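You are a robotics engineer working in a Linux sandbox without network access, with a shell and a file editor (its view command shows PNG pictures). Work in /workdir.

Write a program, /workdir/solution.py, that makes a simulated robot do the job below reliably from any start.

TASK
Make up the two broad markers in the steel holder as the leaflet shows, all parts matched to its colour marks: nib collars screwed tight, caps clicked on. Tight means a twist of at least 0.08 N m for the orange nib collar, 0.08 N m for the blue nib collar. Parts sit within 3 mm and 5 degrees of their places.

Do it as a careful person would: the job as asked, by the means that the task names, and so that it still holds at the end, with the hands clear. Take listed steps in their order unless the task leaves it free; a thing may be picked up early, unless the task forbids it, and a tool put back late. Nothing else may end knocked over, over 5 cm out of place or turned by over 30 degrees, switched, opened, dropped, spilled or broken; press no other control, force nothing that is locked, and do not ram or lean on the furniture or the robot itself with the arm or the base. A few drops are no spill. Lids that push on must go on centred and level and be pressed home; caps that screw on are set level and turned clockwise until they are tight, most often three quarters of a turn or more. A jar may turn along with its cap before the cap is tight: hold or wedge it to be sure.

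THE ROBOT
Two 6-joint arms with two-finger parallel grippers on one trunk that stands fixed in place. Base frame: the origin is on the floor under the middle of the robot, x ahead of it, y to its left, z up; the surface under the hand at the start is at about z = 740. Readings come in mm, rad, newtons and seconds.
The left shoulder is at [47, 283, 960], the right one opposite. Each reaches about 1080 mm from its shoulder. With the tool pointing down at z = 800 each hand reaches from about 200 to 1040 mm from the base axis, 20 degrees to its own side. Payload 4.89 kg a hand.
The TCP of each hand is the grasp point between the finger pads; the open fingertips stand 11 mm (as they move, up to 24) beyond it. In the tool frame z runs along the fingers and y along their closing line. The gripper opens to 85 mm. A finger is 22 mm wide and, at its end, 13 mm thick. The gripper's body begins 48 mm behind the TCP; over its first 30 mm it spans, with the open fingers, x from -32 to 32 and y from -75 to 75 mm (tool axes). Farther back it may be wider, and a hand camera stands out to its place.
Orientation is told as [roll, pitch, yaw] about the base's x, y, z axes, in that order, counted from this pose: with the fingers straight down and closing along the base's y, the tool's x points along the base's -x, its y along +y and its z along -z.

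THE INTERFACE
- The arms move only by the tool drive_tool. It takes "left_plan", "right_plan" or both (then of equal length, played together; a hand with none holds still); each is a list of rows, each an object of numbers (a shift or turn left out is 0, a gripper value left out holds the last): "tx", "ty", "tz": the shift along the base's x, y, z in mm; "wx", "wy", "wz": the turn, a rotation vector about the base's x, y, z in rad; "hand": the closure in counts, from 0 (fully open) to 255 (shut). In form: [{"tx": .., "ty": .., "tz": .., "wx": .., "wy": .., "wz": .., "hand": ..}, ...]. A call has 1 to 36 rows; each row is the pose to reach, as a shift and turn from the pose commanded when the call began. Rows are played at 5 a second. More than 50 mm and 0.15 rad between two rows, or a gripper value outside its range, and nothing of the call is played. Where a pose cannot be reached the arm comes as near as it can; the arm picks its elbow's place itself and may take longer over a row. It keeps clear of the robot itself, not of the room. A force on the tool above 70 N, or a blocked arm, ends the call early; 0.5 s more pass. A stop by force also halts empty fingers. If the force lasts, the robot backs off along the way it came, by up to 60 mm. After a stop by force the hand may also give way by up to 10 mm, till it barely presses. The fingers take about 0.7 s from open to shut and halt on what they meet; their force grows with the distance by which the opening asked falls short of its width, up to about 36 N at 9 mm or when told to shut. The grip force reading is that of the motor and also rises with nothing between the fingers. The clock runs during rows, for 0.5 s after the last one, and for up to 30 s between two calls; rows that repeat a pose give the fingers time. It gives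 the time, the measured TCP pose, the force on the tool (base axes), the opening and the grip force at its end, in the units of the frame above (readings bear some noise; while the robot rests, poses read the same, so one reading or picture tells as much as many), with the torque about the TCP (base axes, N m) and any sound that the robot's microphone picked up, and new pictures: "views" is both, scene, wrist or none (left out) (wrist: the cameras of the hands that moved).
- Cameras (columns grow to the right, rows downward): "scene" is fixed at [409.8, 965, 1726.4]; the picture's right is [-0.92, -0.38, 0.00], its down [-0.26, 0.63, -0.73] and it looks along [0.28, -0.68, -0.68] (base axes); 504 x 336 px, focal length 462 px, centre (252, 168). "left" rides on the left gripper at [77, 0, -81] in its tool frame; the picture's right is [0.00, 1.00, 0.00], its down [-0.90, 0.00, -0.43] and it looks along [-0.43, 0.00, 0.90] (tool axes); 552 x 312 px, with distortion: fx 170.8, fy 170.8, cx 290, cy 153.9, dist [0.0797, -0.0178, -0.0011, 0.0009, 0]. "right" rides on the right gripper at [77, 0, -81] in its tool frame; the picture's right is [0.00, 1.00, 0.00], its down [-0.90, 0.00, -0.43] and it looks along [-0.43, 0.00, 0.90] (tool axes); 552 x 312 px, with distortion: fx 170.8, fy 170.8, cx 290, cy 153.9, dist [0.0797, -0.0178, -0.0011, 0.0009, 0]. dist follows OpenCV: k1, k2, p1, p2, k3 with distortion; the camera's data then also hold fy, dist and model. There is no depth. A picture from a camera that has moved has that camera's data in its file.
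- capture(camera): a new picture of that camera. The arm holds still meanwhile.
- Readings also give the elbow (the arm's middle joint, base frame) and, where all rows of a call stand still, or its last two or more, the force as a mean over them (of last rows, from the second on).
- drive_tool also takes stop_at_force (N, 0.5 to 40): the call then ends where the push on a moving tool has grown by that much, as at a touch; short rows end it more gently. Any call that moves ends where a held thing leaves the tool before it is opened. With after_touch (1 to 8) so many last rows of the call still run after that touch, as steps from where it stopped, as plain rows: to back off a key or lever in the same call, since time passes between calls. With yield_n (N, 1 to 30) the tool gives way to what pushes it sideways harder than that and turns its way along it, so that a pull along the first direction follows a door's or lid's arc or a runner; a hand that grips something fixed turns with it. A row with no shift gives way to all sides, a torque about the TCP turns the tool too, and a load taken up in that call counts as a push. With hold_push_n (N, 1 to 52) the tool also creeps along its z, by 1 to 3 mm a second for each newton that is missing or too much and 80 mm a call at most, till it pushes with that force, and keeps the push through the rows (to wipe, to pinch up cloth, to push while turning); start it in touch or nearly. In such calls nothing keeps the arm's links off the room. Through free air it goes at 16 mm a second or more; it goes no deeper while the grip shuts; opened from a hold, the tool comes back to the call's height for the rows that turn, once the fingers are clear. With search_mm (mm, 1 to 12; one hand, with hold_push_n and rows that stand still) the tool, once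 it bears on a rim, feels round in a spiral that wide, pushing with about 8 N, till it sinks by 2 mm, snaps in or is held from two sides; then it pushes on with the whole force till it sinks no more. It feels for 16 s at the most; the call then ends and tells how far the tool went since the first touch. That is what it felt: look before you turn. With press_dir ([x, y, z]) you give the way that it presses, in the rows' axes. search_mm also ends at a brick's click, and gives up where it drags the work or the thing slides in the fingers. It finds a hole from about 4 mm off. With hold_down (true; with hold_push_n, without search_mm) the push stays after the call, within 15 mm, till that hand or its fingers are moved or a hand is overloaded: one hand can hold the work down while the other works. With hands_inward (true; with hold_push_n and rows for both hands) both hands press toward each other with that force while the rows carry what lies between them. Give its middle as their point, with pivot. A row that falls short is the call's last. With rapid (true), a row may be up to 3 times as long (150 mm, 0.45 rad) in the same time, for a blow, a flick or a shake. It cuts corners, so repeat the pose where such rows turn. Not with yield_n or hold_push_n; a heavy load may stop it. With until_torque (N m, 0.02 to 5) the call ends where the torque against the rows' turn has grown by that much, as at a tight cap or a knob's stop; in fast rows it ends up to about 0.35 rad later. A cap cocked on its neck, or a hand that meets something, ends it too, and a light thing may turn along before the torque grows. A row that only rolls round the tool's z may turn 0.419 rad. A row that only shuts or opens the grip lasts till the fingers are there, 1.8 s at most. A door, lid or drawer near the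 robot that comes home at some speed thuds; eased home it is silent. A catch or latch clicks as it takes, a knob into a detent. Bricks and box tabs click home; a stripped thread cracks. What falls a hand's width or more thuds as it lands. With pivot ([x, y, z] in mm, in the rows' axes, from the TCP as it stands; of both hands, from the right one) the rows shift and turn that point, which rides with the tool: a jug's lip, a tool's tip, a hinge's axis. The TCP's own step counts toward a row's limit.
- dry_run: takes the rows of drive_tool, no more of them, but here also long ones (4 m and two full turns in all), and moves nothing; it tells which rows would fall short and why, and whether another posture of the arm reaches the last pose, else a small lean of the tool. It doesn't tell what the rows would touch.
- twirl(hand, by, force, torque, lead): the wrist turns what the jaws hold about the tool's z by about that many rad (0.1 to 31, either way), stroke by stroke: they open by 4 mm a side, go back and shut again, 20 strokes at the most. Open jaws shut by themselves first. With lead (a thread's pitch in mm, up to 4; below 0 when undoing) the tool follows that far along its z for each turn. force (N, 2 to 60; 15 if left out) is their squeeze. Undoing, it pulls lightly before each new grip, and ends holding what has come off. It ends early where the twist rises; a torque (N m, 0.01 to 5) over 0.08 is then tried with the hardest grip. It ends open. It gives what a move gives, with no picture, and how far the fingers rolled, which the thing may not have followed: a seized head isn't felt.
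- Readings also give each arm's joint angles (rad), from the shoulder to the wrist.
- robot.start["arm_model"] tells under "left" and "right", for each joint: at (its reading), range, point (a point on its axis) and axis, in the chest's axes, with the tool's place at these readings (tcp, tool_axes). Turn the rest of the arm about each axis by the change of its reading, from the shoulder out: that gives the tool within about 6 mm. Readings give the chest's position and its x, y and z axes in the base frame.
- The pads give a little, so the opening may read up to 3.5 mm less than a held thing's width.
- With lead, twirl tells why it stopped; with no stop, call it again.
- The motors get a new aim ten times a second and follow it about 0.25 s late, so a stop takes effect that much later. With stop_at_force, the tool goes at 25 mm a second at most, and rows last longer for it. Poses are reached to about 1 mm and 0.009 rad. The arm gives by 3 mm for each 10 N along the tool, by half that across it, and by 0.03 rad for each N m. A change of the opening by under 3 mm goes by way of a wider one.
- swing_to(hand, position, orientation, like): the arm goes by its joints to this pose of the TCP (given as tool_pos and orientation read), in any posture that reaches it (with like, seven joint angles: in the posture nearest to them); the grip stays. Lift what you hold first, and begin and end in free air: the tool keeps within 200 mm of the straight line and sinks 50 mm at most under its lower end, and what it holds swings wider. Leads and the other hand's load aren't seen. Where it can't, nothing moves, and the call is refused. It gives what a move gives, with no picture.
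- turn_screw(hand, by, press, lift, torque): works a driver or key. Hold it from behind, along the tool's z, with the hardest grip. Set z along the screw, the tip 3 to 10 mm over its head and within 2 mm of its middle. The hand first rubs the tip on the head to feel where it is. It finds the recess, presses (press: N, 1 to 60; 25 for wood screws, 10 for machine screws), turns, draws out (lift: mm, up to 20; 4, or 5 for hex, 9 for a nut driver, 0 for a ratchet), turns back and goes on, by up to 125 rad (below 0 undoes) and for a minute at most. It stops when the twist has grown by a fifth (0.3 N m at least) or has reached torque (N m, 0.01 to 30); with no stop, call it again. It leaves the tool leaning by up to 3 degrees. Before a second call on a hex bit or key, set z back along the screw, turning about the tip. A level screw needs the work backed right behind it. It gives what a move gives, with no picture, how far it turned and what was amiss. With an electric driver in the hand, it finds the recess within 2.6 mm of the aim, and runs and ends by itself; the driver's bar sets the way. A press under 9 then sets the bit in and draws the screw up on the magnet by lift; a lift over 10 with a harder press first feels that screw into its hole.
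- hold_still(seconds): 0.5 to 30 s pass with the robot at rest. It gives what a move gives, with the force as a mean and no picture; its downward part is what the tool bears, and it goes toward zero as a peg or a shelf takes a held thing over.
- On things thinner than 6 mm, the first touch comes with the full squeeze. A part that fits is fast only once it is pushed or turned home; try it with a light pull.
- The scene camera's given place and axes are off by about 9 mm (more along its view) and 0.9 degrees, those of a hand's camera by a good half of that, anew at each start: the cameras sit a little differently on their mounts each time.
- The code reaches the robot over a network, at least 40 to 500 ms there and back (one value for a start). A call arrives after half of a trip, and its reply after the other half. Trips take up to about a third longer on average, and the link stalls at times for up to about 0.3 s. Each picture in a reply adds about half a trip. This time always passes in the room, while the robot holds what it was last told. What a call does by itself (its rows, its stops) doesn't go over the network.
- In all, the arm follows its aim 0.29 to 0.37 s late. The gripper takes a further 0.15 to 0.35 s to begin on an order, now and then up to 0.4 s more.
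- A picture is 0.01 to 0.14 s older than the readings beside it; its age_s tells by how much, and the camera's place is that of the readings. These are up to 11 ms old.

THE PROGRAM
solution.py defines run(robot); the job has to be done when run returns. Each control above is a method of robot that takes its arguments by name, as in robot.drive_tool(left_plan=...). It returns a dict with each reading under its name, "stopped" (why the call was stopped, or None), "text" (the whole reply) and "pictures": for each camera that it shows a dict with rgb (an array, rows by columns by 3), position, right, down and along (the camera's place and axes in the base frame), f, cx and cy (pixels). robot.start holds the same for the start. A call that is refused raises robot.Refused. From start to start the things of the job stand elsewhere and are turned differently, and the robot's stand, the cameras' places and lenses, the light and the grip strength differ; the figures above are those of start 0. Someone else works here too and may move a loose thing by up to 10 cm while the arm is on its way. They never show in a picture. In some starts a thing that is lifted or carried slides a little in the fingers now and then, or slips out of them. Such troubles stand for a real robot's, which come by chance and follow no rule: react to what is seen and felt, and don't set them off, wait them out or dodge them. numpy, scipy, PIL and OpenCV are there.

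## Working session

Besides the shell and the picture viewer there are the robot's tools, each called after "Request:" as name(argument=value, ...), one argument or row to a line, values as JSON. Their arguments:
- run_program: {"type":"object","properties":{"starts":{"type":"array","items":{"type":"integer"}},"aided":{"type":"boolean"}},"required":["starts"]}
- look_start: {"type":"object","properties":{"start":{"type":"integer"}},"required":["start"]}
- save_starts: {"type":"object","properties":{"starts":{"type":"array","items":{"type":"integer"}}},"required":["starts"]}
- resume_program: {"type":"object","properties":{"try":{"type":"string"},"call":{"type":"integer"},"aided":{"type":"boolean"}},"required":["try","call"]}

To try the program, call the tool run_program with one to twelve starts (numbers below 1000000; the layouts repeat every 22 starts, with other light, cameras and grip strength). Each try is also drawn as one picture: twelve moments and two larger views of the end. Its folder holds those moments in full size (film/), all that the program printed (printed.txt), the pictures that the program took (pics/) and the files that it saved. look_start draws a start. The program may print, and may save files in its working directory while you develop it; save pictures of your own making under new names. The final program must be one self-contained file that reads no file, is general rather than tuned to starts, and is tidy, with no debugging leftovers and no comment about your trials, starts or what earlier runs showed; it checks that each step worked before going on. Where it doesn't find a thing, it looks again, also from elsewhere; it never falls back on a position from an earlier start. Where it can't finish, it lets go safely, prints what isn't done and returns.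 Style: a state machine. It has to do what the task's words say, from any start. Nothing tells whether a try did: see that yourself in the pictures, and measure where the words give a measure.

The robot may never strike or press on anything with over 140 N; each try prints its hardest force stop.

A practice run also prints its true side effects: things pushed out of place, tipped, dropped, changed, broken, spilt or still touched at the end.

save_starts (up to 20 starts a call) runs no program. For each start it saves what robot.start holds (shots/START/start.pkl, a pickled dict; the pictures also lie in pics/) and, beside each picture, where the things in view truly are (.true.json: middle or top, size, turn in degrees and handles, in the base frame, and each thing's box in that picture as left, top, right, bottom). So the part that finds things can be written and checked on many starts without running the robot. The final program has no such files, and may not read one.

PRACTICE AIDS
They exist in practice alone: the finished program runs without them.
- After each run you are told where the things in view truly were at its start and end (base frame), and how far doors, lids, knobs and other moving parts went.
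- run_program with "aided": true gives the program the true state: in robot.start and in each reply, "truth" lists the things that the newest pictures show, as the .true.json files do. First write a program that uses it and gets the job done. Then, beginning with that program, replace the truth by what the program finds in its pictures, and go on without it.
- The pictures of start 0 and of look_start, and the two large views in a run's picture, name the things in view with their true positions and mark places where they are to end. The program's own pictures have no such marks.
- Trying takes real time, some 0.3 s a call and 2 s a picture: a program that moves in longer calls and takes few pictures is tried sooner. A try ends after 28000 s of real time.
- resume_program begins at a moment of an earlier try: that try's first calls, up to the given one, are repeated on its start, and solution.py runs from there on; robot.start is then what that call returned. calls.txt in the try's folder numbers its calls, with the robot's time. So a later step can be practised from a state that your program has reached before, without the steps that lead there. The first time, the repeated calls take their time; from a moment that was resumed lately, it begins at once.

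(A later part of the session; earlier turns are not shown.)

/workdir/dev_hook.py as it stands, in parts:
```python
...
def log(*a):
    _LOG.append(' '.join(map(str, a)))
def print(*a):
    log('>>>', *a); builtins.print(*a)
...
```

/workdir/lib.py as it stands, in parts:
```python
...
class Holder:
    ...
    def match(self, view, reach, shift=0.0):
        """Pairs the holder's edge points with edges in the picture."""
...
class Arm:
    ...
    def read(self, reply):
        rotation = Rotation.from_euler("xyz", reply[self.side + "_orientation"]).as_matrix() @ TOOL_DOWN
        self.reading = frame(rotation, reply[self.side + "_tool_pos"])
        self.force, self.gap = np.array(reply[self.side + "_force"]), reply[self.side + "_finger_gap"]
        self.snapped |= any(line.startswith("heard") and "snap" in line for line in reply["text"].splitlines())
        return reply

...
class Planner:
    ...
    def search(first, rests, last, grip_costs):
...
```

Request:
run_program(
  starts=[105,107,112,113,114,115,116,117,118,119,120,121],
  aided=false,
)

```text
start 105: the program ran to its end; ended at 696 s after 246 calls; force stops 0; side effects: none; picture: runs/027_start105/film.png
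truly, at the start (base frame, mm): orange marker barrel middle [973.0, 239.0, 785.0], turned 22.0 degrees; orange ink cartridge middle [891.0, 93.0, 798.0], turned -90.0 degrees; blue marker barrel middle [708.0, 211.0, 793.0], turned -13.0 degrees; blue ink cartridge middle [891.0, 157.0, 798.0], turned -90.0 degrees; orange nib collar middle [939.0, 301.0, 775.0], turned 105.0 degrees; orange broad marker cap middle [690.0, 144.0, 766.0], turned 29.0 degrees; blue nib collar middle [660.0, -17.0, 767.0], turned 93.0 degrees; blue broad marker cap middle [822.0, -80.0, 766.0], turned 116.0 degrees; steel marker holder middle [776.0, 125.0, 766.0], turned -90.0 degrees
truly, at the end (base frame, mm): orange marker barrel middle [777.0, 165.0, 801.0], turned -1.0 degrees; blue marker barrel middle [776.0, 85.0, 801.0], turned -92.0 degrees; orange nib collar middle [777.0, 165.0, 863.0], turned 104.0 degrees; orange broad marker cap middle [777.0, 165.0, 879.0], turned 67.0 degrees; blue nib collar middle [776.0, 85.0, 863.0], turned 94.0 degrees; blue broad marker cap middle [776.0, 85.0, 879.0], turned 141.0 degrees
both markers are made up
clock 696 calls 246 pics 63 cpu 43

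start 107: the program ran to its end; ended at 767 s after 261 calls; force stops 0; side effects: none; picture: runs/027_start107/film.png
truly, at the start (base frame, mm): orange marker barrel middle [833.0, -293.0, 793.0], turned 42.0 degrees; orange ink cartridge middle [841.0, -107.0, 798.0], turned -90.0 degrees; blue marker barrel middle [659.0, -153.0, 793.0], turned 167.0 degrees; blue ink cartridge middle [841.0, -43.0, 798.0], turned -90.0 degrees; orange nib collar middle [832.0, 150.0, 775.0], turned -32.0 degrees; orange broad marker cap middle [620.0, 6.0, 758.0], turned 14.0 degrees; blue nib collar middle [881.0, -59.0, 775.0], turned -62.0 degrees; blue broad marker cap middle [614.0, -65.0, 755.0], turned -93.0 degrees; steel marker holder middle [726.0, -75.0, 766.0], turned -90.0 degrees; marker project board middle [766.0, -75.0, 757.0], turned -90.0 degrees
truly, at the end (base frame, mm): orange marker barrel middle [723.0, -37.0, 801.0], turned -1.0 degrees; blue marker barrel middle [723.0, -116.0, 801.0], turned 89.0 degrees; blue ink cartridge middle [724.0, -117.0, 808.0], turned -87.0 degrees; orange nib collar middle [723.0, -37.0, 863.0], turned -17.0 degrees; orange broad marker cap middle [723.0, -37.0, 879.0], turned -5.0 degrees; blue nib collar middle [723.0, -116.0, 863.0], turned -64.0 degrees; blue broad marker cap middle [723.0, -116.0, 879.0], turned 152.0 degrees
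the orange cap is no longer where it was
both markers are made up
clock 767 calls 261 pics 63 cpu 47

start 112: the program ran to its end; ended at 769 s after 250 calls; force stops 0; side effects: none; picture: runs/027_start112/film.png
truly, at the start (base frame, mm): orange marker barrel middle [741.0, -319.0, 785.0], turned -94.0 degrees; orange ink cartridge middle [841.0, -57.0, 798.0], turned -90.0 degrees; blue marker barrel middle [684.0, 163.0, 793.0], turned -105.0 degrees; blue ink cartridge middle [841.0, 7.0, 798.0], turned -90.0 degrees; orange nib collar middle [750.0, 137.0, 775.0], turned -179.0 degrees; orange broad marker cap middle [600.0, -83.0, 754.0], turned 84.0 degrees; blue nib collar middle [787.0, -39.0, 775.0], turned -173.0 degrees; blue broad marker cap middle [885.0, 172.0, 766.0], turned 172.0 degrees; steel marker holder middle [726.0, -25.0, 766.0], turned -90.0 degrees; marker project board middle [766.0, -25.0, 757.0], turned -90.0 degrees
truly, at the end (base frame, mm): orange marker barrel middle [724.0, 13.0, 801.0], turned -90.0 degrees; blue marker barrel middle [723.0, -67.0, 801.0], turned 178.0 degrees; orange nib collar middle [724.0, 13.0, 863.0], turned 152.0 degrees; orange broad marker cap middle [724.0, 13.0, 879.0], turned -134.0 degrees; blue nib collar middle [723.0, -67.0, 863.0], turned -178.0 degrees; blue broad marker cap middle [723.0, -67.0, 879.0], turned 179.0 degrees
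both markers are made up
clock 769 calls 250 pics 63 cpu 47

start 113: the program ran to its end; ended at 934 s after 313 calls; force stops 0; side effects: none; picture: runs/027_start113/film.png
truly, at the start (base frame, mm): orange marker barrel middle [786.0, -152.0, 793.0], turned 30.0 degrees; orange ink cartridge middle [841.0, -57.0, 798.0], turned -90.0 degrees; blue marker barrel middle [955.0, 112.0, 756.0], turned -173.0 degrees; blue ink cartridge middle [841.0, 7.0, 798.0], turned -90.0 degrees; orange nib collar middle [642.0, 78.0, 775.0], turned 94.0 degrees; orange broad marker cap middle [931.0, -76.0, 758.0], turned -58.0 degrees; blue nib collar middle [667.0, -236.0, 775.0], turned 68.0 degrees; blue broad marker cap middle [916.0, -199.0, 755.0], turned 90.0 degrees; steel marker holder middle [726.0, -25.0, 766.0], turned -90.0 degrees; marker project board middle [766.0, -25.0, 757.0], turned -90.0 degrees
truly, at the end (base frame, mm): orange marker barrel middle [726.0, 15.0, 801.0], turned 1.0 degrees; blue marker barrel middle [726.0, -65.0, 801.0], turned -2.0 degrees; orange nib collar middle [726.0, 15.0, 863.0], turned 119.0 degrees; orange broad marker cap middle [726.0, 15.0, 879.0], turned -71.0 degrees; blue nib collar middle [726.0, -65.0, 863.0], turned 60.0 degrees; blue broad marker cap middle [726.0, -65.0, 879.0], turned 83.0 degrees
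the blue barrel has slid in the fingers
transfer: the blue cap left the fingers
transfer: the blue cap left the fingers
both markers are made up
clock 934 calls 313 pics 79 cpu 63

start 114: the program ran to its end; ended at 751 s after 286 calls; force stops 0; side effects: none; picture: runs/027_start114/film.png
truly, at the start (base frame, mm): orange marker barrel middle [757.0, -242.0, 756.0], turned 178.0 degrees; orange ink cartridge middle [891.0, 43.0, 798.0], turned -90.0 degrees; blue marker barrel middle [835.0, 211.0, 793.0], turned -156.0 degrees; blue ink cartridge middle [891.0, 107.0, 798.0], turned -90.0 degrees; orange nib collar middle [712.0, 361.0, 755.0], turned -7.0 degrees; orange broad marker cap middle [925.0, -45.0, 766.0], turned 165.0 degrees; blue nib collar middle [932.0, 137.0, 775.0], turned 179.0 degrees; blue broad marker cap middle [694.0, 152.0, 766.0], turned 66.0 degrees; steel marker holder middle [776.0, 75.0, 766.0], turned -90.0 degrees; marker project board middle [816.0, 75.0, 757.0], turned -90.0 degrees
truly, at the end (base frame, mm): orange marker barrel middle [776.0, 114.0, 801.0], turned -92.0 degrees; blue marker barrel middle [776.0, 35.0, 801.0], turned 88.0 degrees; orange nib collar middle [776.0, 114.0, 863.0], turned -133.0 degrees; orange broad marker cap middle [776.0, 114.0, 879.0], turned 146.0 degrees; blue nib collar middle [776.0, 35.0, 863.0], turned -179.0 degrees; blue broad marker cap middle [776.0, 35.0, 879.0], turned 22.0 degrees
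transfer: the blue cap left the fingers
both markers are made up
clock 751 calls 286 pics 68 cpu 51

start 115: the program ran to its end; ended at 664 s after 230 calls; force stops 0; side effects: none; picture: runs/027_start115/film.png
truly, at the start (base frame, mm): orange marker barrel middle [673.0, 272.0, 793.0], turned -39.0 degrees; orange ink cartridge middle [841.0, 93.0, 798.0], turned -90.0 degrees; blue marker barrel middle [749.0, 386.0, 785.0], turned 56.0 degrees; blue ink cartridge middle [841.0, 157.0, 798.0], turned -90.0 degrees; orange nib collar middle [608.0, 63.0, 767.0], turned -34.0 degrees; orange broad marker cap middle [756.0, -78.0, 766.0], turned -34.0 degrees; blue nib collar middle [647.0, 4.0, 775.0], turned -61.0 degrees; blue broad marker cap middle [637.0, 153.0, 766.0], turned 107.0 degrees; steel marker holder middle [726.0, 125.0, 766.0], turned -90.0 degrees; marker project board middle [766.0, 125.0, 757.0], turned -90.0 degrees
truly, at the end (base frame, mm): orange marker barrel middle [727.0, 165.0, 801.0], turned -2.0 degrees; blue marker barrel middle [726.0, 85.0, 801.0], turned 1.0 degrees; orange nib collar middle [727.0, 165.0, 863.0], turned -18.0 degrees; orange broad marker cap middle [727.0, 165.0, 879.0], turned -3.0 degrees; blue nib collar middle [726.0, 85.0, 863.0], turned -28.0 degrees; blue broad marker cap middle [726.0, 85.0, 879.0], turned 45.0 degrees
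both markers are made up
clock 664 calls 230 pics 63 cpu 47

start 116: the program ran to its end; ended at 727 s after 267 calls; force stops 0; side effects: none; picture: runs/027_start116/film.png
truly, at the start (base frame, mm): orange marker barrel middle [920.0, -127.0, 785.0], turned -42.0 degrees; orange ink cartridge middle [841.0, -57.0, 798.0], turned -90.0 degrees; blue marker barrel middle [852.0, -176.0, 793.0], turned 125.0 degrees; blue ink cartridge middle [841.0, 7.0, 798.0], turned -90.0 degrees; orange nib collar middle [839.0, 61.0, 775.0], turned -39.0 degrees; orange broad marker cap middle [672.0, -153.0, 766.0], turned -128.0 degrees; blue nib collar middle [931.0, -27.0, 767.0], turned -29.0 degrees; blue broad marker cap middle [614.0, -160.0, 758.0], turned -42.0 degrees; steel marker holder middle [726.0, -25.0, 766.0], turned -90.0 degrees; marker project board middle [766.0, -25.0, 757.0], turned -90.0 degrees
truly, at the end (base frame, mm): orange marker barrel middle [726.0, 15.0, 801.0], turned -91.0 degrees; blue marker barrel middle [725.0, -65.0, 801.0], turned 179.0 degrees; orange nib collar middle [726.0, 15.0, 863.0], turned 29.0 degrees; orange broad marker cap middle [726.0, 15.0, 879.0], turned -136.0 degrees; blue nib collar middle [725.0, -65.0, 863.0], turned -49.0 degrees; blue broad marker cap middle [725.0, -65.0, 879.0], turned -49.0 degrees
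the blue barrel has slid in the fingers
both markers are made up
clock 727 calls 267 pics 63 cpu 49

start 117: the program ran to its end; ended at 799 s after 286 calls; force stops 0; side effects: none; picture: runs/027_start117/film.png
truly, at the start (base frame, mm): orange marker barrel middle [854.0, -348.0, 785.0], turned -33.0 degrees; orange ink cartridge middle [891.0, -107.0, 798.0], turned -90.0 degrees; blue marker barrel middle [657.0, 116.0, 785.0], turned -155.0 degrees; blue ink cartridge middle [891.0, -43.0, 798.0], turned -90.0 degrees; orange nib collar middle [796.0, 86.0, 775.0], turned 89.0 degrees; orange broad marker cap middle [886.0, 3.0, 766.0], turned -30.0 degrees; blue nib collar middle [1009.0, -225.0, 753.0], turned -98.0 degrees; blue broad marker cap middle [857.0, 177.0, 755.0], turned 178.0 degrees; steel marker holder middle [776.0, -75.0, 766.0], turned -90.0 degrees; marker project board middle [816.0, -75.0, 757.0], turned -90.0 degrees
truly, at the end (base frame, mm): orange marker barrel middle [777.0, -36.0, 801.0], turned -2.0 degrees; blue marker barrel middle [776.0, -116.0, 801.0], turned -92.0 degrees; orange nib collar middle [777.0, -36.0, 863.0], turned 149.0 degrees; orange broad marker cap middle [777.0, -36.0, 879.0], turned 12.0 degrees; blue nib collar middle [776.0, -116.0, 863.0], turned -70.0 degrees; blue broad marker cap middle [776.0, -116.0, 879.0], turned 15.0 degrees
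the orange collar is no longer where it was
both markers are made up
clock 799 calls 286 pics 68 cpu 48

start 118: the program ran to its end; ended at 751 s after 245 calls; force stops 0; side effects: none; picture: runs/027_start118/film.png
truly, at the start (base frame, mm): orange marker barrel middle [849.0, -53.0, 793.0], turned 149.0 degrees; orange ink cartridge middle [841.0, 43.0, 798.0], turned -90.0 degrees; blue marker barrel middle [764.0, 363.0, 756.0], turned 164.0 degrees; blue ink cartridge middle [841.0, 107.0, 798.0], turned -90.0 degrees; orange nib collar middle [692.0, 363.0, 755.0], turned -4.0 degrees; orange broad marker cap middle [944.0, 50.0, 758.0], turned -155.0 degrees; blue nib collar middle [662.0, 132.0, 775.0], turned -101.0 degrees; blue broad marker cap middle [930.0, -31.0, 758.0], turned 148.0 degrees; steel marker holder middle [726.0, 75.0, 766.0], turned -90.0 degrees
truly, at the end (base frame, mm): orange marker barrel middle [726.0, 115.0, 801.0], turned 89.0 degrees; blue marker barrel middle [726.0, 35.0, 801.0], turned 88.0 degrees; orange nib collar middle [726.0, 115.0, 863.0], turned -20.0 degrees; orange broad marker cap middle [726.0, 115.0, 879.0], turned -134.0 degrees; blue nib collar middle [726.0, 35.0, 863.0], turned -91.0 degrees; blue broad marker cap middle [726.0, 35.0, 879.0], turned 130.0 degrees
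both markers are made up
clock 751 calls 245 pics 63 cpu 47

start 119: the program ran to its end; ended at 823 s after 297 calls; force stops 0; side effects: none; picture: runs/027_start119/film.png
truly, at the start (base frame, mm): orange marker barrel middle [647.0, -89.0, 793.0], turned -164.0 degrees; orange ink cartridge middle [841.0, -57.0, 798.0], turned -90.0 degrees; blue marker barrel middle [962.0, 78.0, 756.0], turned -171.0 degrees; blue ink cartridge middle [841.0, 7.0, 798.0], turned -90.0 degrees; orange nib collar middle [877.0, 272.0, 753.0], turned -154.0 degrees; orange broad marker cap middle [620.0, -149.0, 758.0], turned -161.0 degrees; blue nib collar middle [802.0, -303.0, 767.0], turned -150.0 degrees; blue broad marker cap middle [783.0, 299.0, 758.0], turned 135.0 degrees; steel marker holder middle [726.0, -25.0, 766.0], turned -90.0 degrees
truly, at the end (base frame, mm): orange marker barrel middle [726.0, 14.0, 801.0], turned 179.0 degrees; blue marker barrel middle [725.0, -66.0, 801.0], turned 89.0 degrees; orange nib collar middle [726.0, 14.0, 863.0], turned 103.0 degrees; orange broad marker cap middle [726.0, 14.0, 879.0], turned -160.0 degrees; blue nib collar middle [725.0, -66.0, 863.0], turned -151.0 degrees; blue broad marker cap middle [725.0, -66.0, 879.0], turned 120.0 degrees
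the orange barrel has slid in the fingers
the blue collar is no longer where it was
the blue cap has slid in the fingers
both markers are made up
clock 823 calls 297 pics 68 cpu 55

start 120: the program ran to its end; ended at 788 s after 273 calls; force stops 0; side effects: none; picture: runs/027_start120/film.png
truly, at the start (base frame, mm): orange marker barrel middle [654.0, 171.0, 793.0], turned -75.0 degrees; orange ink cartridge middle [841.0, -57.0, 798.0], turned -90.0 degrees; blue marker barrel middle [825.0, 267.0, 785.0], turned -175.0 degrees; blue ink cartridge middle [841.0, 7.0, 798.0], turned -90.0 degrees; orange nib collar middle [877.0, 6.0, 775.0], turned -174.0 degrees; orange broad marker cap middle [823.0, 60.0, 766.0], turned 78.0 degrees; blue nib collar middle [761.0, -313.0, 767.0], turned 112.0 degrees; blue broad marker cap middle [618.0, -6.0, 762.0], turned -128.0 degrees; steel marker holder middle [726.0, -25.0, 766.0], turned -90.0 degrees
truly, at the end (base frame, mm): orange marker barrel middle [727.0, 15.0, 801.0], turned -91.0 degrees; blue marker barrel middle [725.0, -65.0, 801.0], turned 89.0 degrees; orange nib collar middle [727.0, 15.0, 863.0], turned 179.0 degrees; orange broad marker cap middle [727.0, 15.0, 879.0], turned 146.0 degrees; blue nib collar middle [725.0, -65.0, 863.0], turned 106.0 degrees; blue broad marker cap middle [725.0, -65.0, 879.0], turned -134.0 degrees
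the orange barrel has slid in the fingers
both markers are made up
clock 788 calls 273 pics 63 cpu 49

start 121: the program ran to its end; ended at 663 s after 246 calls; force stops 0; side effects: none; picture: runs/027_start121/film.png
truly, at the start (base frame, mm): orange marker barrel middle [929.0, 147.0, 785.0], turned 9.0 degrees; orange ink cartridge middle [841.0, -7.0, 798.0], turned -90.0 degrees; blue marker barrel middle [640.0, 107.0, 793.0], turned -107.0 degrees; blue ink cartridge middle [841.0, 57.0, 798.0], turned -90.0 degrees; orange nib collar middle [805.0, 247.0, 775.0], turned 6.0 degrees; orange broad marker cap middle [889.0, 13.0, 766.0], turned 179.0 degrees; blue nib collar middle [784.0, -110.0, 775.0], turned -115.0 degrees; blue broad marker cap middle [854.0, -160.0, 766.0], turned 158.0 degrees; steel marker holder middle [726.0, 25.0, 766.0], turned -90.0 degrees; marker project board middle [766.0, 25.0, 757.0], turned -90.0 degrees
truly, at the end (base frame, mm): orange marker barrel middle [727.0, 65.0, 801.0], turned 0.0 degrees; blue marker barrel middle [726.0, -15.0, 801.0], turned 180.0 degrees; orange nib collar middle [727.0, 65.0, 863.0], turned 15.0 degrees; orange broad marker cap middle [727.0, 65.0, 879.0], turned -167.0 degrees; blue nib collar middle [726.0, -15.0, 863.0], turned -135.0 degrees; blue broad marker cap middle [726.0, -15.0, 879.0], turned 142.0 degrees
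both markers are made up
clock 663 calls 246 pics 63 cpu 49
```

```bash
cd /workdir && for r in 027_start113 027_start114; do echo "== $r"; grep -n -B16 -A6 "left the fingers" runs/$r/log.txt | grep -v "aim-pose\|presence" | cut -c1-200; done; cat drops.py | head -20
```

```text
== 027_start113
520-    #255 drive r 10  [ 742.3 -311.2  833.3] f [ 0.2  1.7 -0.6] gap 44.1  
521-    #256 drive r 1 {'views': 'wrist'} [ 742.3 -311.2  833.3] f [ 0.1 -0.7 -0.9] gap 44.1  pic 65
522-      .refine blue cap 0.88 [ 693.1 -307.3  755.2]
523-    #257 drive r 6  [ 707.4 -307.3  805. ] f [ 0.4  0.5 -0.1] gap 44.1  
524-    #258 drive r 1 {'views': 'wrist'} [ 707.4 -307.3  805.1] f [-0.1 -0.3  0.3] gap 44.1  pic 66
525-      .refine blue cap 0.94 [ 693.1 -307.5  755.2]
526-      .open_end 0.00
528-[795s cpu 56] GRASP blue cap
529-    #259 drive r 8 {'stop_a': 5} [ 707.4 -308.2  772.5] f [0.4 0.5 0.7] gap 44.1  
530-    #260 drive r 1  [ 707.3 -308.2  772.6] f [-0.4 -0.5 -0.1] gap 29.6  
532-[800s cpu 56] TRANSFER blue cap
533-    #261 drive r 4  [ 708.  -308.2  793. ] f [-1.2 -0.4  0.3] gap 29.6  
534-    #262 drive r 35  [ 690.  -230.5  814.7] f [-0.1 -0.8  0.3] gap 0.0 stopped in row 35 (right hand): the held thing left the tool 
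536:>>> transfer: the blue cap left the fingers
537-[810s cpu 56] RECOVER blue cap
538-    #263 drive r 1  [ 689.9 -230.6  814.9] f [-0.6  0.   0.2] gap 45.0  
540-[812s cpu 56] CHOOSE blue cap
541-[812s cpu 56] LOCATE blue cap
542-    #264 drive r 9  [ 689.6 -230.7  895.4] f [-0.6  0.  -1. ] gap 45.0  
--
564-    #271 drive r 5  [ 705.9 -231.7  856.3] f [-0.4 -0.2 -0.5] gap 45.0  
565-    #272 drive r 1 {'views': 'wrist'} [ 705.9 -231.7  856.3] f [-0.1 -0.9 -0.1] gap 45.0  pic 70
566-      .refine blue cap 0.87 [ 706.3 -231.5  766.6]
567-    #273 drive r 6  [ 705.8 -231.8  818.1] f [-0.5  0.5 -0.1] gap 45.0  
568-    #274 drive r 1 {'views': 'wrist'} [ 705.8 -231.8  818.2] f [0.2 0.4 0.4] gap 45.0  pic 71
569-      .refine blue cap 0.94 [ 706.3 -231.5  766.6]
570-      .open_end 0.28
572-[840s cpu 59] GRASP blue cap
573-    #275 drive r 8 {'stop_a': 5} [ 706.3 -230.9  786.1] f [0.7 0.1 0. ] gap 45.0  
574-    #276 drive r 1  [ 706.4 -231.   786.2] f [-0.6 -0.6  1.1] gap 29.9  
576-[846s cpu 59] TRANSFER blue cap
577-    #277 drive r 4  [ 706.3 -231.   807.6] f [0.2 0.6 0.6] gap 29.9  
578-    #278 drive r 22  [ 788.5 -131.1  846.1] f [-0.3  0.3  0.6] gap 0.1 stopped in row 12 (right hand): the held thing left the tool 
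580:>>> transfer: the blue cap left the fingers
581-[851s cpu 59] RECOVER blue cap
582-    #279 drive r 1  [ 788.6 -131.1  845.8] f [-1.1  0.   0.1] gap 43.5  
584-[853s cpu 59] CHOOSE blue cap
585-[853s cpu 59] LOCATE blue cap
586-    #280 drive r 6  [ 788.4 -131.2  888.3] f [ 0.1  0.5 -0.4] gap 44.1  
== 027_start114
467-    #243 drive r 21  [694.6 153.2 854.4] f [ 0.  -0.2 -0.2] gap 43.6  
468-    #244 drive r 1 {'views': 'wrist'} [694.7 153.2 854.6] f [-0.1  0.8  0.1] gap 43.6  pic 59
469-      .refine blue cap 0.87 [693.9 151.1 766.8]
470-    #245 drive r 5  [693.3 151.7 830.4] f [ 0.7  0.6 -0.1] gap 43.6  
471-    #246 drive r 1 {'views': 'wrist'} [693.2 151.7 830.6] f [ 0.4  0.  -0.4] gap 43.6  pic 60
472-      .refine blue cap 0.94 [694.  151.2 766.7]
473-      .open_end 0.29
475-[661s cpu 47] GRASP blue cap
476-    #247 drive r 11 {'stop_a': 5} [694.3 150.9 786.8] f [-0.2 -0.9  0. ] gap 43.6  
477-    #248 drive r 1  [694.3 150.9 787. ] f [-0.6  0.6  0.4] gap 29.8  
479-[666s cpu 47] TRANSFER blue cap
480-    #249 drive r 10  [694.  151.2 869.4] f [ 0.7 -0.4  0. ] gap 29.8  
481-    #250 drive r 18  [728.8  81.7 905.2] f [ 0.4 -1.2 -0.8] gap 0.1 stopped in row 8 (right hand): the held thing left the tool 
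483:>>> transfer: the blue cap left the fingers
484-[671s cpu 47] RECOVER blue cap
485-    #251 drive r 1  [728.3  82.  905.3] f [-0.2 -0.5 -0.1] gap 44.1  
487-[673s cpu 47] CHOOSE blue cap
488-[673s cpu 47] LOCATE blue cap
489-    #252 drive r 2  [729.1  81.8 911.5] f [ 0.4  0.1 -0.1] gap 44.1  
import pickle,glob,sys,re,numpy as np
np.set_printoptions(precision=0,suppress=True,linewidth=200)
N={'barrel': 'marker barrel', 'cartridge': 'ink cartridge', 'collar': 'nib collar', 'cap': 'broad marker cap'}
n=0
for d in sorted(sum([glob.glob(f'/workdir/runs/{p}*') for p in sys.argv[1:]],[])):
    try: L=open(d+'/log.txt').read().split('\n');rec=[r for r in pickle.load(open(d+'/rec.pkl','rb')) if not isinstance(r,str)]
    except Exception: continue
    n+=1;call=0
    H=[t for r in rec for t in r.get('truth') or [] if 'holder' in t['name']]
    if not H: continue
    h=np.array(H[0]['centre'])*(1,1,0)
    for l in L:
        m=re.match(r'\s+#(\d+)',l)
        if m: call=int(m[1])
        m=re.match(r'>>> (.*)the (orange|blue) (\w+) (left the fingers|has slid|is no longer)',l)
        if m:
            name=m[2]+' '+N[m[3]]
            def at(k,step):
                while 0<=k<len(rec):
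                    for t in rec[k].get('truth') or []:
```

```bash
cd /workdir; for r in 027_start107 027_start112; do echo "== $r"; grep -E "track_holder|fit_mounts|track_barrel|fit_in_seat|SCREW|CLICK|PRESS|LOWER" runs/$r/log.txt | sed -e 's/^ *//' | cut -c1-150; done
```

```text
== 027_start107
.fit_mounts [82 89 83 94 99 98 97 59 97 97 94 94 72 97 99 94] place [726.2 -75.5 784.2  -0.1]
.track_holder True [726.6 -75.6 784.2   0. ]
[129s cpu 18] LOWER orange barrel
.fit_in_seat 0.86 over 0.2 at [723.8 -36.4 756.4]
.track_holder True [724.  -76.3 784.2   0.2]
[213s cpu 21] LOWER blue barrel
.fit_in_seat 0.76 over 0.9 at [ 724.2 -116.9  757.1]
.track_holder True [723.9 -76.6 784.2   0.3]
.track_barrel True [723.7 -36.5 756.4]
[268s cpu 28] LOWER orange cartridge
.fit_in_seat 0.73 over 0.6 at [724.  -36.1 760.8]
.track_holder True [723.7 -76.5 784.2   0.2]
.track_barrel True [ 723.5 -117.1  757.1]
[318s cpu 33] LOWER blue cartridge
.fit_in_seat 0.70 over 0.8 at [ 723.6 -116.6  761. ]
.track_holder True [723.8 -76.4 784.2   0.2]
.track_barrel True [723.6 -36.1 756.4]
[372s cpu 36] LOWER orange collar
.fit_in_seat 0.68 over 4.6 at [723.9 -36.8 840.8]
[425s cpu 36] SCREW orange collar
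.fit_in_seat 0.65 over -0.2 at [724.2 -36.5 836. ]
.track_holder True [723.8 -76.3 784.2  -0.1]
.track_barrel True [ 724.  -117.   757.1]
[534s cpu 38] LOWER blue collar
.fit_in_seat 0.72 over 5.2 at [ 723.5 -117.2  841.4]
[555s cpu 39] SCREW blue collar
.fit_in_seat 0.71 over -0.4 at [ 724.1 -116.5  835.9]
.track_holder True [724.1 -76.5 784.2  -0.1]
.track_barrel True [724.2 -36.6 756.4]
[664s cpu 42] LOWER orange cap
[673s cpu 42] CLICK orange cap
.fit_in_seat 0.70 over -0.3 at [723.8 -36.8 860.3]
.track_holder False [724.1 -76.5 784.2  -0.1]
.track_barrel False [ 724.2 -117.2  757.1]
[730s cpu 46] LOWER blue cap
[743s cpu 47] CLICK blue cap
.fit_in_seat 0.73 over -0.9 at [ 724.1 -116.6  859.7]
== 027_start112
.fit_mounts [ 80  79  83  99  83  98  98  69  99 100  96  81  67  97  97  94] place [726.1 -25.9 784.7  -0. ]
.track_holder True [726.4 -26.  784.7   0. ]
[129s cpu 18] LOWER orange barrel
.fit_in_seat 0.83 over 0.0 at [723.5  13.2 756.7]
.track_holder True [723.9 -27.  784.7   0.7]
[216s cpu 21] LOWER blue barrel
.fit_in_seat 0.82 over 0.2 at [724.5 -67.2 756.9]
.track_holder True [723.9 -27.1 784.7   0.9]
.track_barrel True [723.5  13.3 756.7]
[273s cpu 28] LOWER orange cartridge
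.fit_in_seat 0.79 over 0.7 at [723.5  12.9 761.5]
.track_holder True [724.1 -26.9 784.7   0.8]
.track_barrel True [724.6 -66.9 756.9]
[334s cpu 37] LOWER blue cartridge
.fit_in_seat 0.69 over 0.2 at [724.5 -67.  760.9]
.track_holder True [723.8 -27.3 784.7   0.9]
.track_barrel True [723.5  13.2 756.7]
[387s cpu 39] LOWER orange collar
.fit_in_seat 0.70 over 4.5 at [723.9  13.  841.2]
[414s cpu 40] SCREW orange collar
.fit_in_seat 0.68 over 0.4 at [723.9  12.5 837.1]
.track_holder True [724.  -27.  784.7   0. ]
.track_barrel True [724.  -66.8 756.9]
[524s cpu 42] LOWER blue collar
.fit_in_seat 0.67 over 5.0 at [723.3 -67.1 841.7]
[545s cpu 42] SCREW blue collar
.fit_in_seat 0.64 over -0.0 at [723.2 -67.5 836.7]
.track_holder False [724.  -27.  784.7   0. ]
.track_barrel False [724.3  13.5 756.7]
[674s cpu 45] LOWER orange cap
[684s cpu 45] CLICK orange cap
.fit_in_seat 0.72 over 0.1 at [723.8  12.5 861.2]
.track_holder True [724.2 -27.1 784.7  -0.3]
.track_barrel True [724.1 -67.  756.9]
[730s cpu 47] LOWER blue cap
[740s cpu 47] CLICK blue cap
.fit_in_seat 0.72 over -1.0 at [724.1 -67.  860.1]
```

```bash
cd /workdir && for r in 027_start107 027_start112; do echo "== $r"; grep -n -A22 "LOWER orange barrel" runs/$r/log.txt | grep -v "aim-pose\|presence" | cut -c1-230; grep -B12 "LOWER orange barrel" runs/$r/log.txt | grep -E "adopt|see_grip|update_grip" | cut -c1-200;  grep -m1 "adopt" runs/$r/log.txt | cut -c1-200; done
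```

```text
== 027_start107
73:[129s cpu 18] LOWER orange barrel
74-    #47 drive r 5  [726.6 -35.4 891. ] f [-0.8  0.3 -0.5] gap 32.0  
75-    #48 drive r 6 {'stop_a': 4} [726.7 -35.4 869.7] f [ 1.1 -0.1 -0.8] gap 32.0  
76-    #49 drive r 1  [725.9 -35.2 869.6] f [ 0.5  0.1 -0.9] gap 32.0  
77-    #50 drive r 17 {'stop_a': 4} [726.5 -35.4 863.9] f [0.7 0.6 0. ] gap 32.0 stopped in row 5 (right hand): touch 
78-    #51 drive r 5 {'hold_p': 10, 'search': 4} [726.1 -37.8 838.2] f [-0.6 -2.4  0.8] gap 32.0 the right went: [-0.5, -2.6, 0.2] | stopped in row 5 (right hand): it sank and bears again, or is held from two sides 
79-    #52 drive r 5 {'hold_p': 10, 'search': 4} [722.9 -38.1 837.8] f [-0.3  4.8  8.6] gap 32.0 the right went: [-3.2, -0.2, -0.2] 
80-    #53 drive r 3  [723.1 -37.9 837.9] f [-0.3  3.4  1.8] gap 32.0  
81-    #54 drive r 3  [722.7 -37.9 837.9] f [1.6 1.8 0.8] gap 32.0  
82-    #55 drive r 3  [722.7 -37.9 837.9] f [ 0.6  1.3 -0.2] gap 32.0  
83-    #56 drive r 3 {'stop_a': 4} [722.9 -37.9 837.9] f [0.  0.5 1.1] gap 32.0 stopped in row 3 (right hand): touch 
85-[167s cpu 18] RELEASE orange barrel
86-    #57 drive r 1  [722.8 -37.9 837.9] f [ 0.1 -0.7  0.2] gap 46.4  
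88-[169s cpu 18] INSPECT orange barrel
89-    #58 drive r 6  [722.7 -37.4 886.4] f [0.2 0.  0.3] gap 46.4  
90-    #59 drive r 8  [689.1 -36.1 896.8] f [0.5 0.7 0.7] gap 46.4  
91-    #60 drive r 1 {'views': 'wrist'} [689.1 -36.1 896.7] f [0.2 0.  0.5] gap 46.4  pic 21
93-    #61 drive r 12  [711.3   0.1 896.5] f [0.7 0.6 0.3] gap 46.4  
94-    #62 drive r 1 {'views': 'wrist'} [711.3  -0.  896.5] f [0.  0.4 1. ] gap 46.4  pic 22
95-      .best_fit n=8 share 0.86
      .see_grip 0.93 middle [-0.1 -0.2 36.8] pitch -0.1
      .update_grip 2.3 grip [-0.1 -0.2 36.8]
      .adopt right cost 0.3 take[lean 0 az 0 yaw 43 z 828] leave[lean 0 az 0 yaw -0 z 836] SEAT
== 027_start112
72:[129s cpu 18] LOWER orange barrel
73-    #46 drive r 5  [728.3  15.1 889.6] f [ 0.5 -0.4 -0.5] gap 32.1  
74-    #47 drive r 6 {'stop_a': 4} [726.8  14.2 869. ] f [-0.2  1.   0.2] gap 32.1  
75-    #48 drive r 1  [726.8  14.3 869. ] f [0.4 0.  0.1] gap 32.1  
76-    #49 drive r 1  [726.1  14.6 869. ] f [ 0.2 -0.7 -0.4] gap 32.1  
77-    #50 drive r 17 {'stop_a': 4} [726.6  15.4 862.9] f [0.  0.  0.5] gap 32.1 stopped in row 5 (right hand): touch 
78-    #51 drive r 5 {'hold_p': 10, 'search': 4} [722.9  14.6 836.9] f [ 0.2 -8.8  7.5] gap 32.1 the right went: [-3.5, -0.8, 0.1] 
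79-    #52 drive r 3  [723.   14.5 836.9] f [ 0.4 -6.2  4.6] gap 32.1  
80-    #53 drive r 3  [722.8  14.4 836.9] f [ 0.8 -3.8  0.5] gap 32.1  
81-    #54 drive r 3  [722.7  14.4 836.9] f [ 0.5 -3.9  2. ] gap 32.1  
82-    #55 drive r 3  [722.7  14.1 836.9] f [ 1.4 -1.6  0.2] gap 32.1  
83-    #56 drive r 3 {'stop_a': 4} [722.9  13.8 836.9] f [-0.3 -1.1  1.1] gap 32.1 stopped in row 3 (right hand): touch 
85-[165s cpu 18] RELEASE orange barrel
86-    #57 drive r 1  [722.9  13.8 836.9] f [0.2 0.8 0.3] gap 45.7  
88-[166s cpu 18] INSPECT orange barrel
89-    #58 drive r 6  [722.5  14.1 885.6] f [ 0.2 -0.5 -0.1] gap 45.7  
90-    #59 drive r 8  [687.6  14.3 898.2] f [0.2 0.9 0.1] gap 45.7  
91-    #60 drive r 1 {'views': 'wrist'} [687.6  14.3 898.1] f [-0.5  1.   0.7] gap 45.7  pic 21
94-    #61 drive r 2  [688.1  13.8 900.9] f [-0.5 -0.3  0.2] gap 45.7  
      .see_grip 0.87 middle [ 0.4 -0.8 34.9] pitch 0.1
      .update_grip 0.3 grip [ 0.5 -0.8 35.1]
      .adopt right cost 0.2 take[lean 0 az 0 yaw -4 z 820] leave[lean 0 az 0 yaw -0 z 836] SEAT
```

```bash
cd /workdir && cat > hs.py <<'E'
# holder shift over a run and the searches that were needed
import glob,re,sys,numpy as np
for d in sorted(sum([glob.glob(f'/workdir/runs/{p}*') for p in sys.argv[1:]],[])):
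    try: L=open(d+'/log.txt').read().split('\n')
    except Exception: continue
    H=[];cur='';S=[];steps=[]
    for l in L:
        m=re.match(r'\[\d+s cpu \d+\] (\w+) ?(.*)',l)
        if m and m[1]=='LOWER': cur=m[2]
        if 'search' in l and '#' in l: S.append(cur.replace('orange ','o').replace('blue ','b'))
        m=re.search(r'track_holder True \[(.*)\]',l)
        if m:
            h=np.array(m[1].split(),float)
            if H and np.linalg.norm(h[:2]-H[-1][:2])>1: steps.append('%s %.1f'%(cur.replace('orange ','o').replace('blue ','b'),np.linalg.norm(h[:2]-H[-1][:2])))
            H.append(h)
    if H: print(d[-12:],'shift',(H[-1]-H[0])[[0,1,3]].round(1),'searches',S,'steps',steps)
E
python3 hs.py 019 020 027
```

```text
/019_start19 shift [-0.1 -0.1 -0.7] searches [] steps []
/019_start23 shift [ 0.   0.3 -0.5] searches [] steps []
/019_start24 shift [-0.6 -0.3 -0.5] searches ['bcollar'] steps []
/019_start25 shift [ 0.  -0.1 -0.6] searches ['bcollar'] steps []
/019_start26 shift [ 0.7 -0.2 -0.8] searches ['ocollar'] steps []
/019_start27 shift [ 0.1  0.5 -0.4] searches ['bcollar'] steps []
/019_start28 shift [-0.6 -0.6 -0.6] searches ['bcollar'] steps []
/019_start29 shift [-0.4 -0.4  0. ] searches ['ocollar', 'bcollar'] steps []
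/019_start30 shift [-1.2  0.6 -0.7] searches ['bbarrel'] steps ['bbarrel 2.7']
/019_start31 shift [-0.2 -0.7 -0.5] searches ['ocollar'] steps []
/019_start32 shift [-0.1  0.1 -0.6] searches ['ocollar'] steps []
/019_start33 shift [-4.7  1.4 -0.8] searches ['bbarrel', 'bcollar'] steps ['bbarrel 5.0']
/020_start34 shift [ 0.7  0.  -0.5] searches [] steps []
/020_start35 shift [-0.6  0.4 -0.4] searches [] steps []
/020_start36 shift [ 0.1 -0.1 -0.7] searches [] steps []
/020_start37 shift [ 0.1  0.3 -0.7] searches [] steps []
/020_start38 shift [ 0.  -0.3 -0.7] searches [] steps []
/020_start39 shift [-1.6  1.2 -0.4] searches ['obarrel'] steps ['obarrel 2.7']
/020_start40 shift [ 0.2 -0.1 -0.6] searches [] steps []
/020_start41 shift [ 0.  -0.2 -0.8] searches [] steps []
/020_start42 shift [ 0.2  0.2 -0.7] searches [] steps []
/020_start43 shift [ 0.  -0.6 -0.6] searches [] steps []
/020_start44 shift [ 0.5  0.4 -0.7] searches [] steps []
/020_start47 shift [-1.7 -2.  -0.3] searches ['bbarrel'] steps ['bbarrel 2.3']
027_start105 shift [ 0.3  0.  -0.5] searches ['bcollar'] steps []
027_start107 shift [-2.5 -0.9 -0.1] searches ['obarrel', 'obarrel', 'ocollar'] steps ['obarrel 2.7']
027_start112 shift [-2.2 -1.1 -0.3] searches ['obarrel'] steps ['obarrel 2.7']
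027_start113 shift [ 0.2 -0.3 -0.7] searches [] steps []
027_start114 shift [-0.1 -0.3 -0.5] searches [] steps []
027_start115 shift [ 0.7 -0.3 -0.6] searches [] steps []
027_start116 shift [-0.1  0.4 -0.4] searches ['ocollar'] steps []
027_start117 shift [-0.3 -0.5 -0.4] searches ['bcollar', 'bcollar'] steps []
027_start118 shift [ 0.   0.  -0.4] searches ['ocollar'] steps []
027_start119 shift [-0.8 -0.6 -0.6] searches ['ocollar'] steps []
027_start120 shift [ 0.1  0.1 -0.5] searches ['bcollar'] steps []
027_start121 shift [ 0.1  0.2 -0.6] searches [] steps []
```

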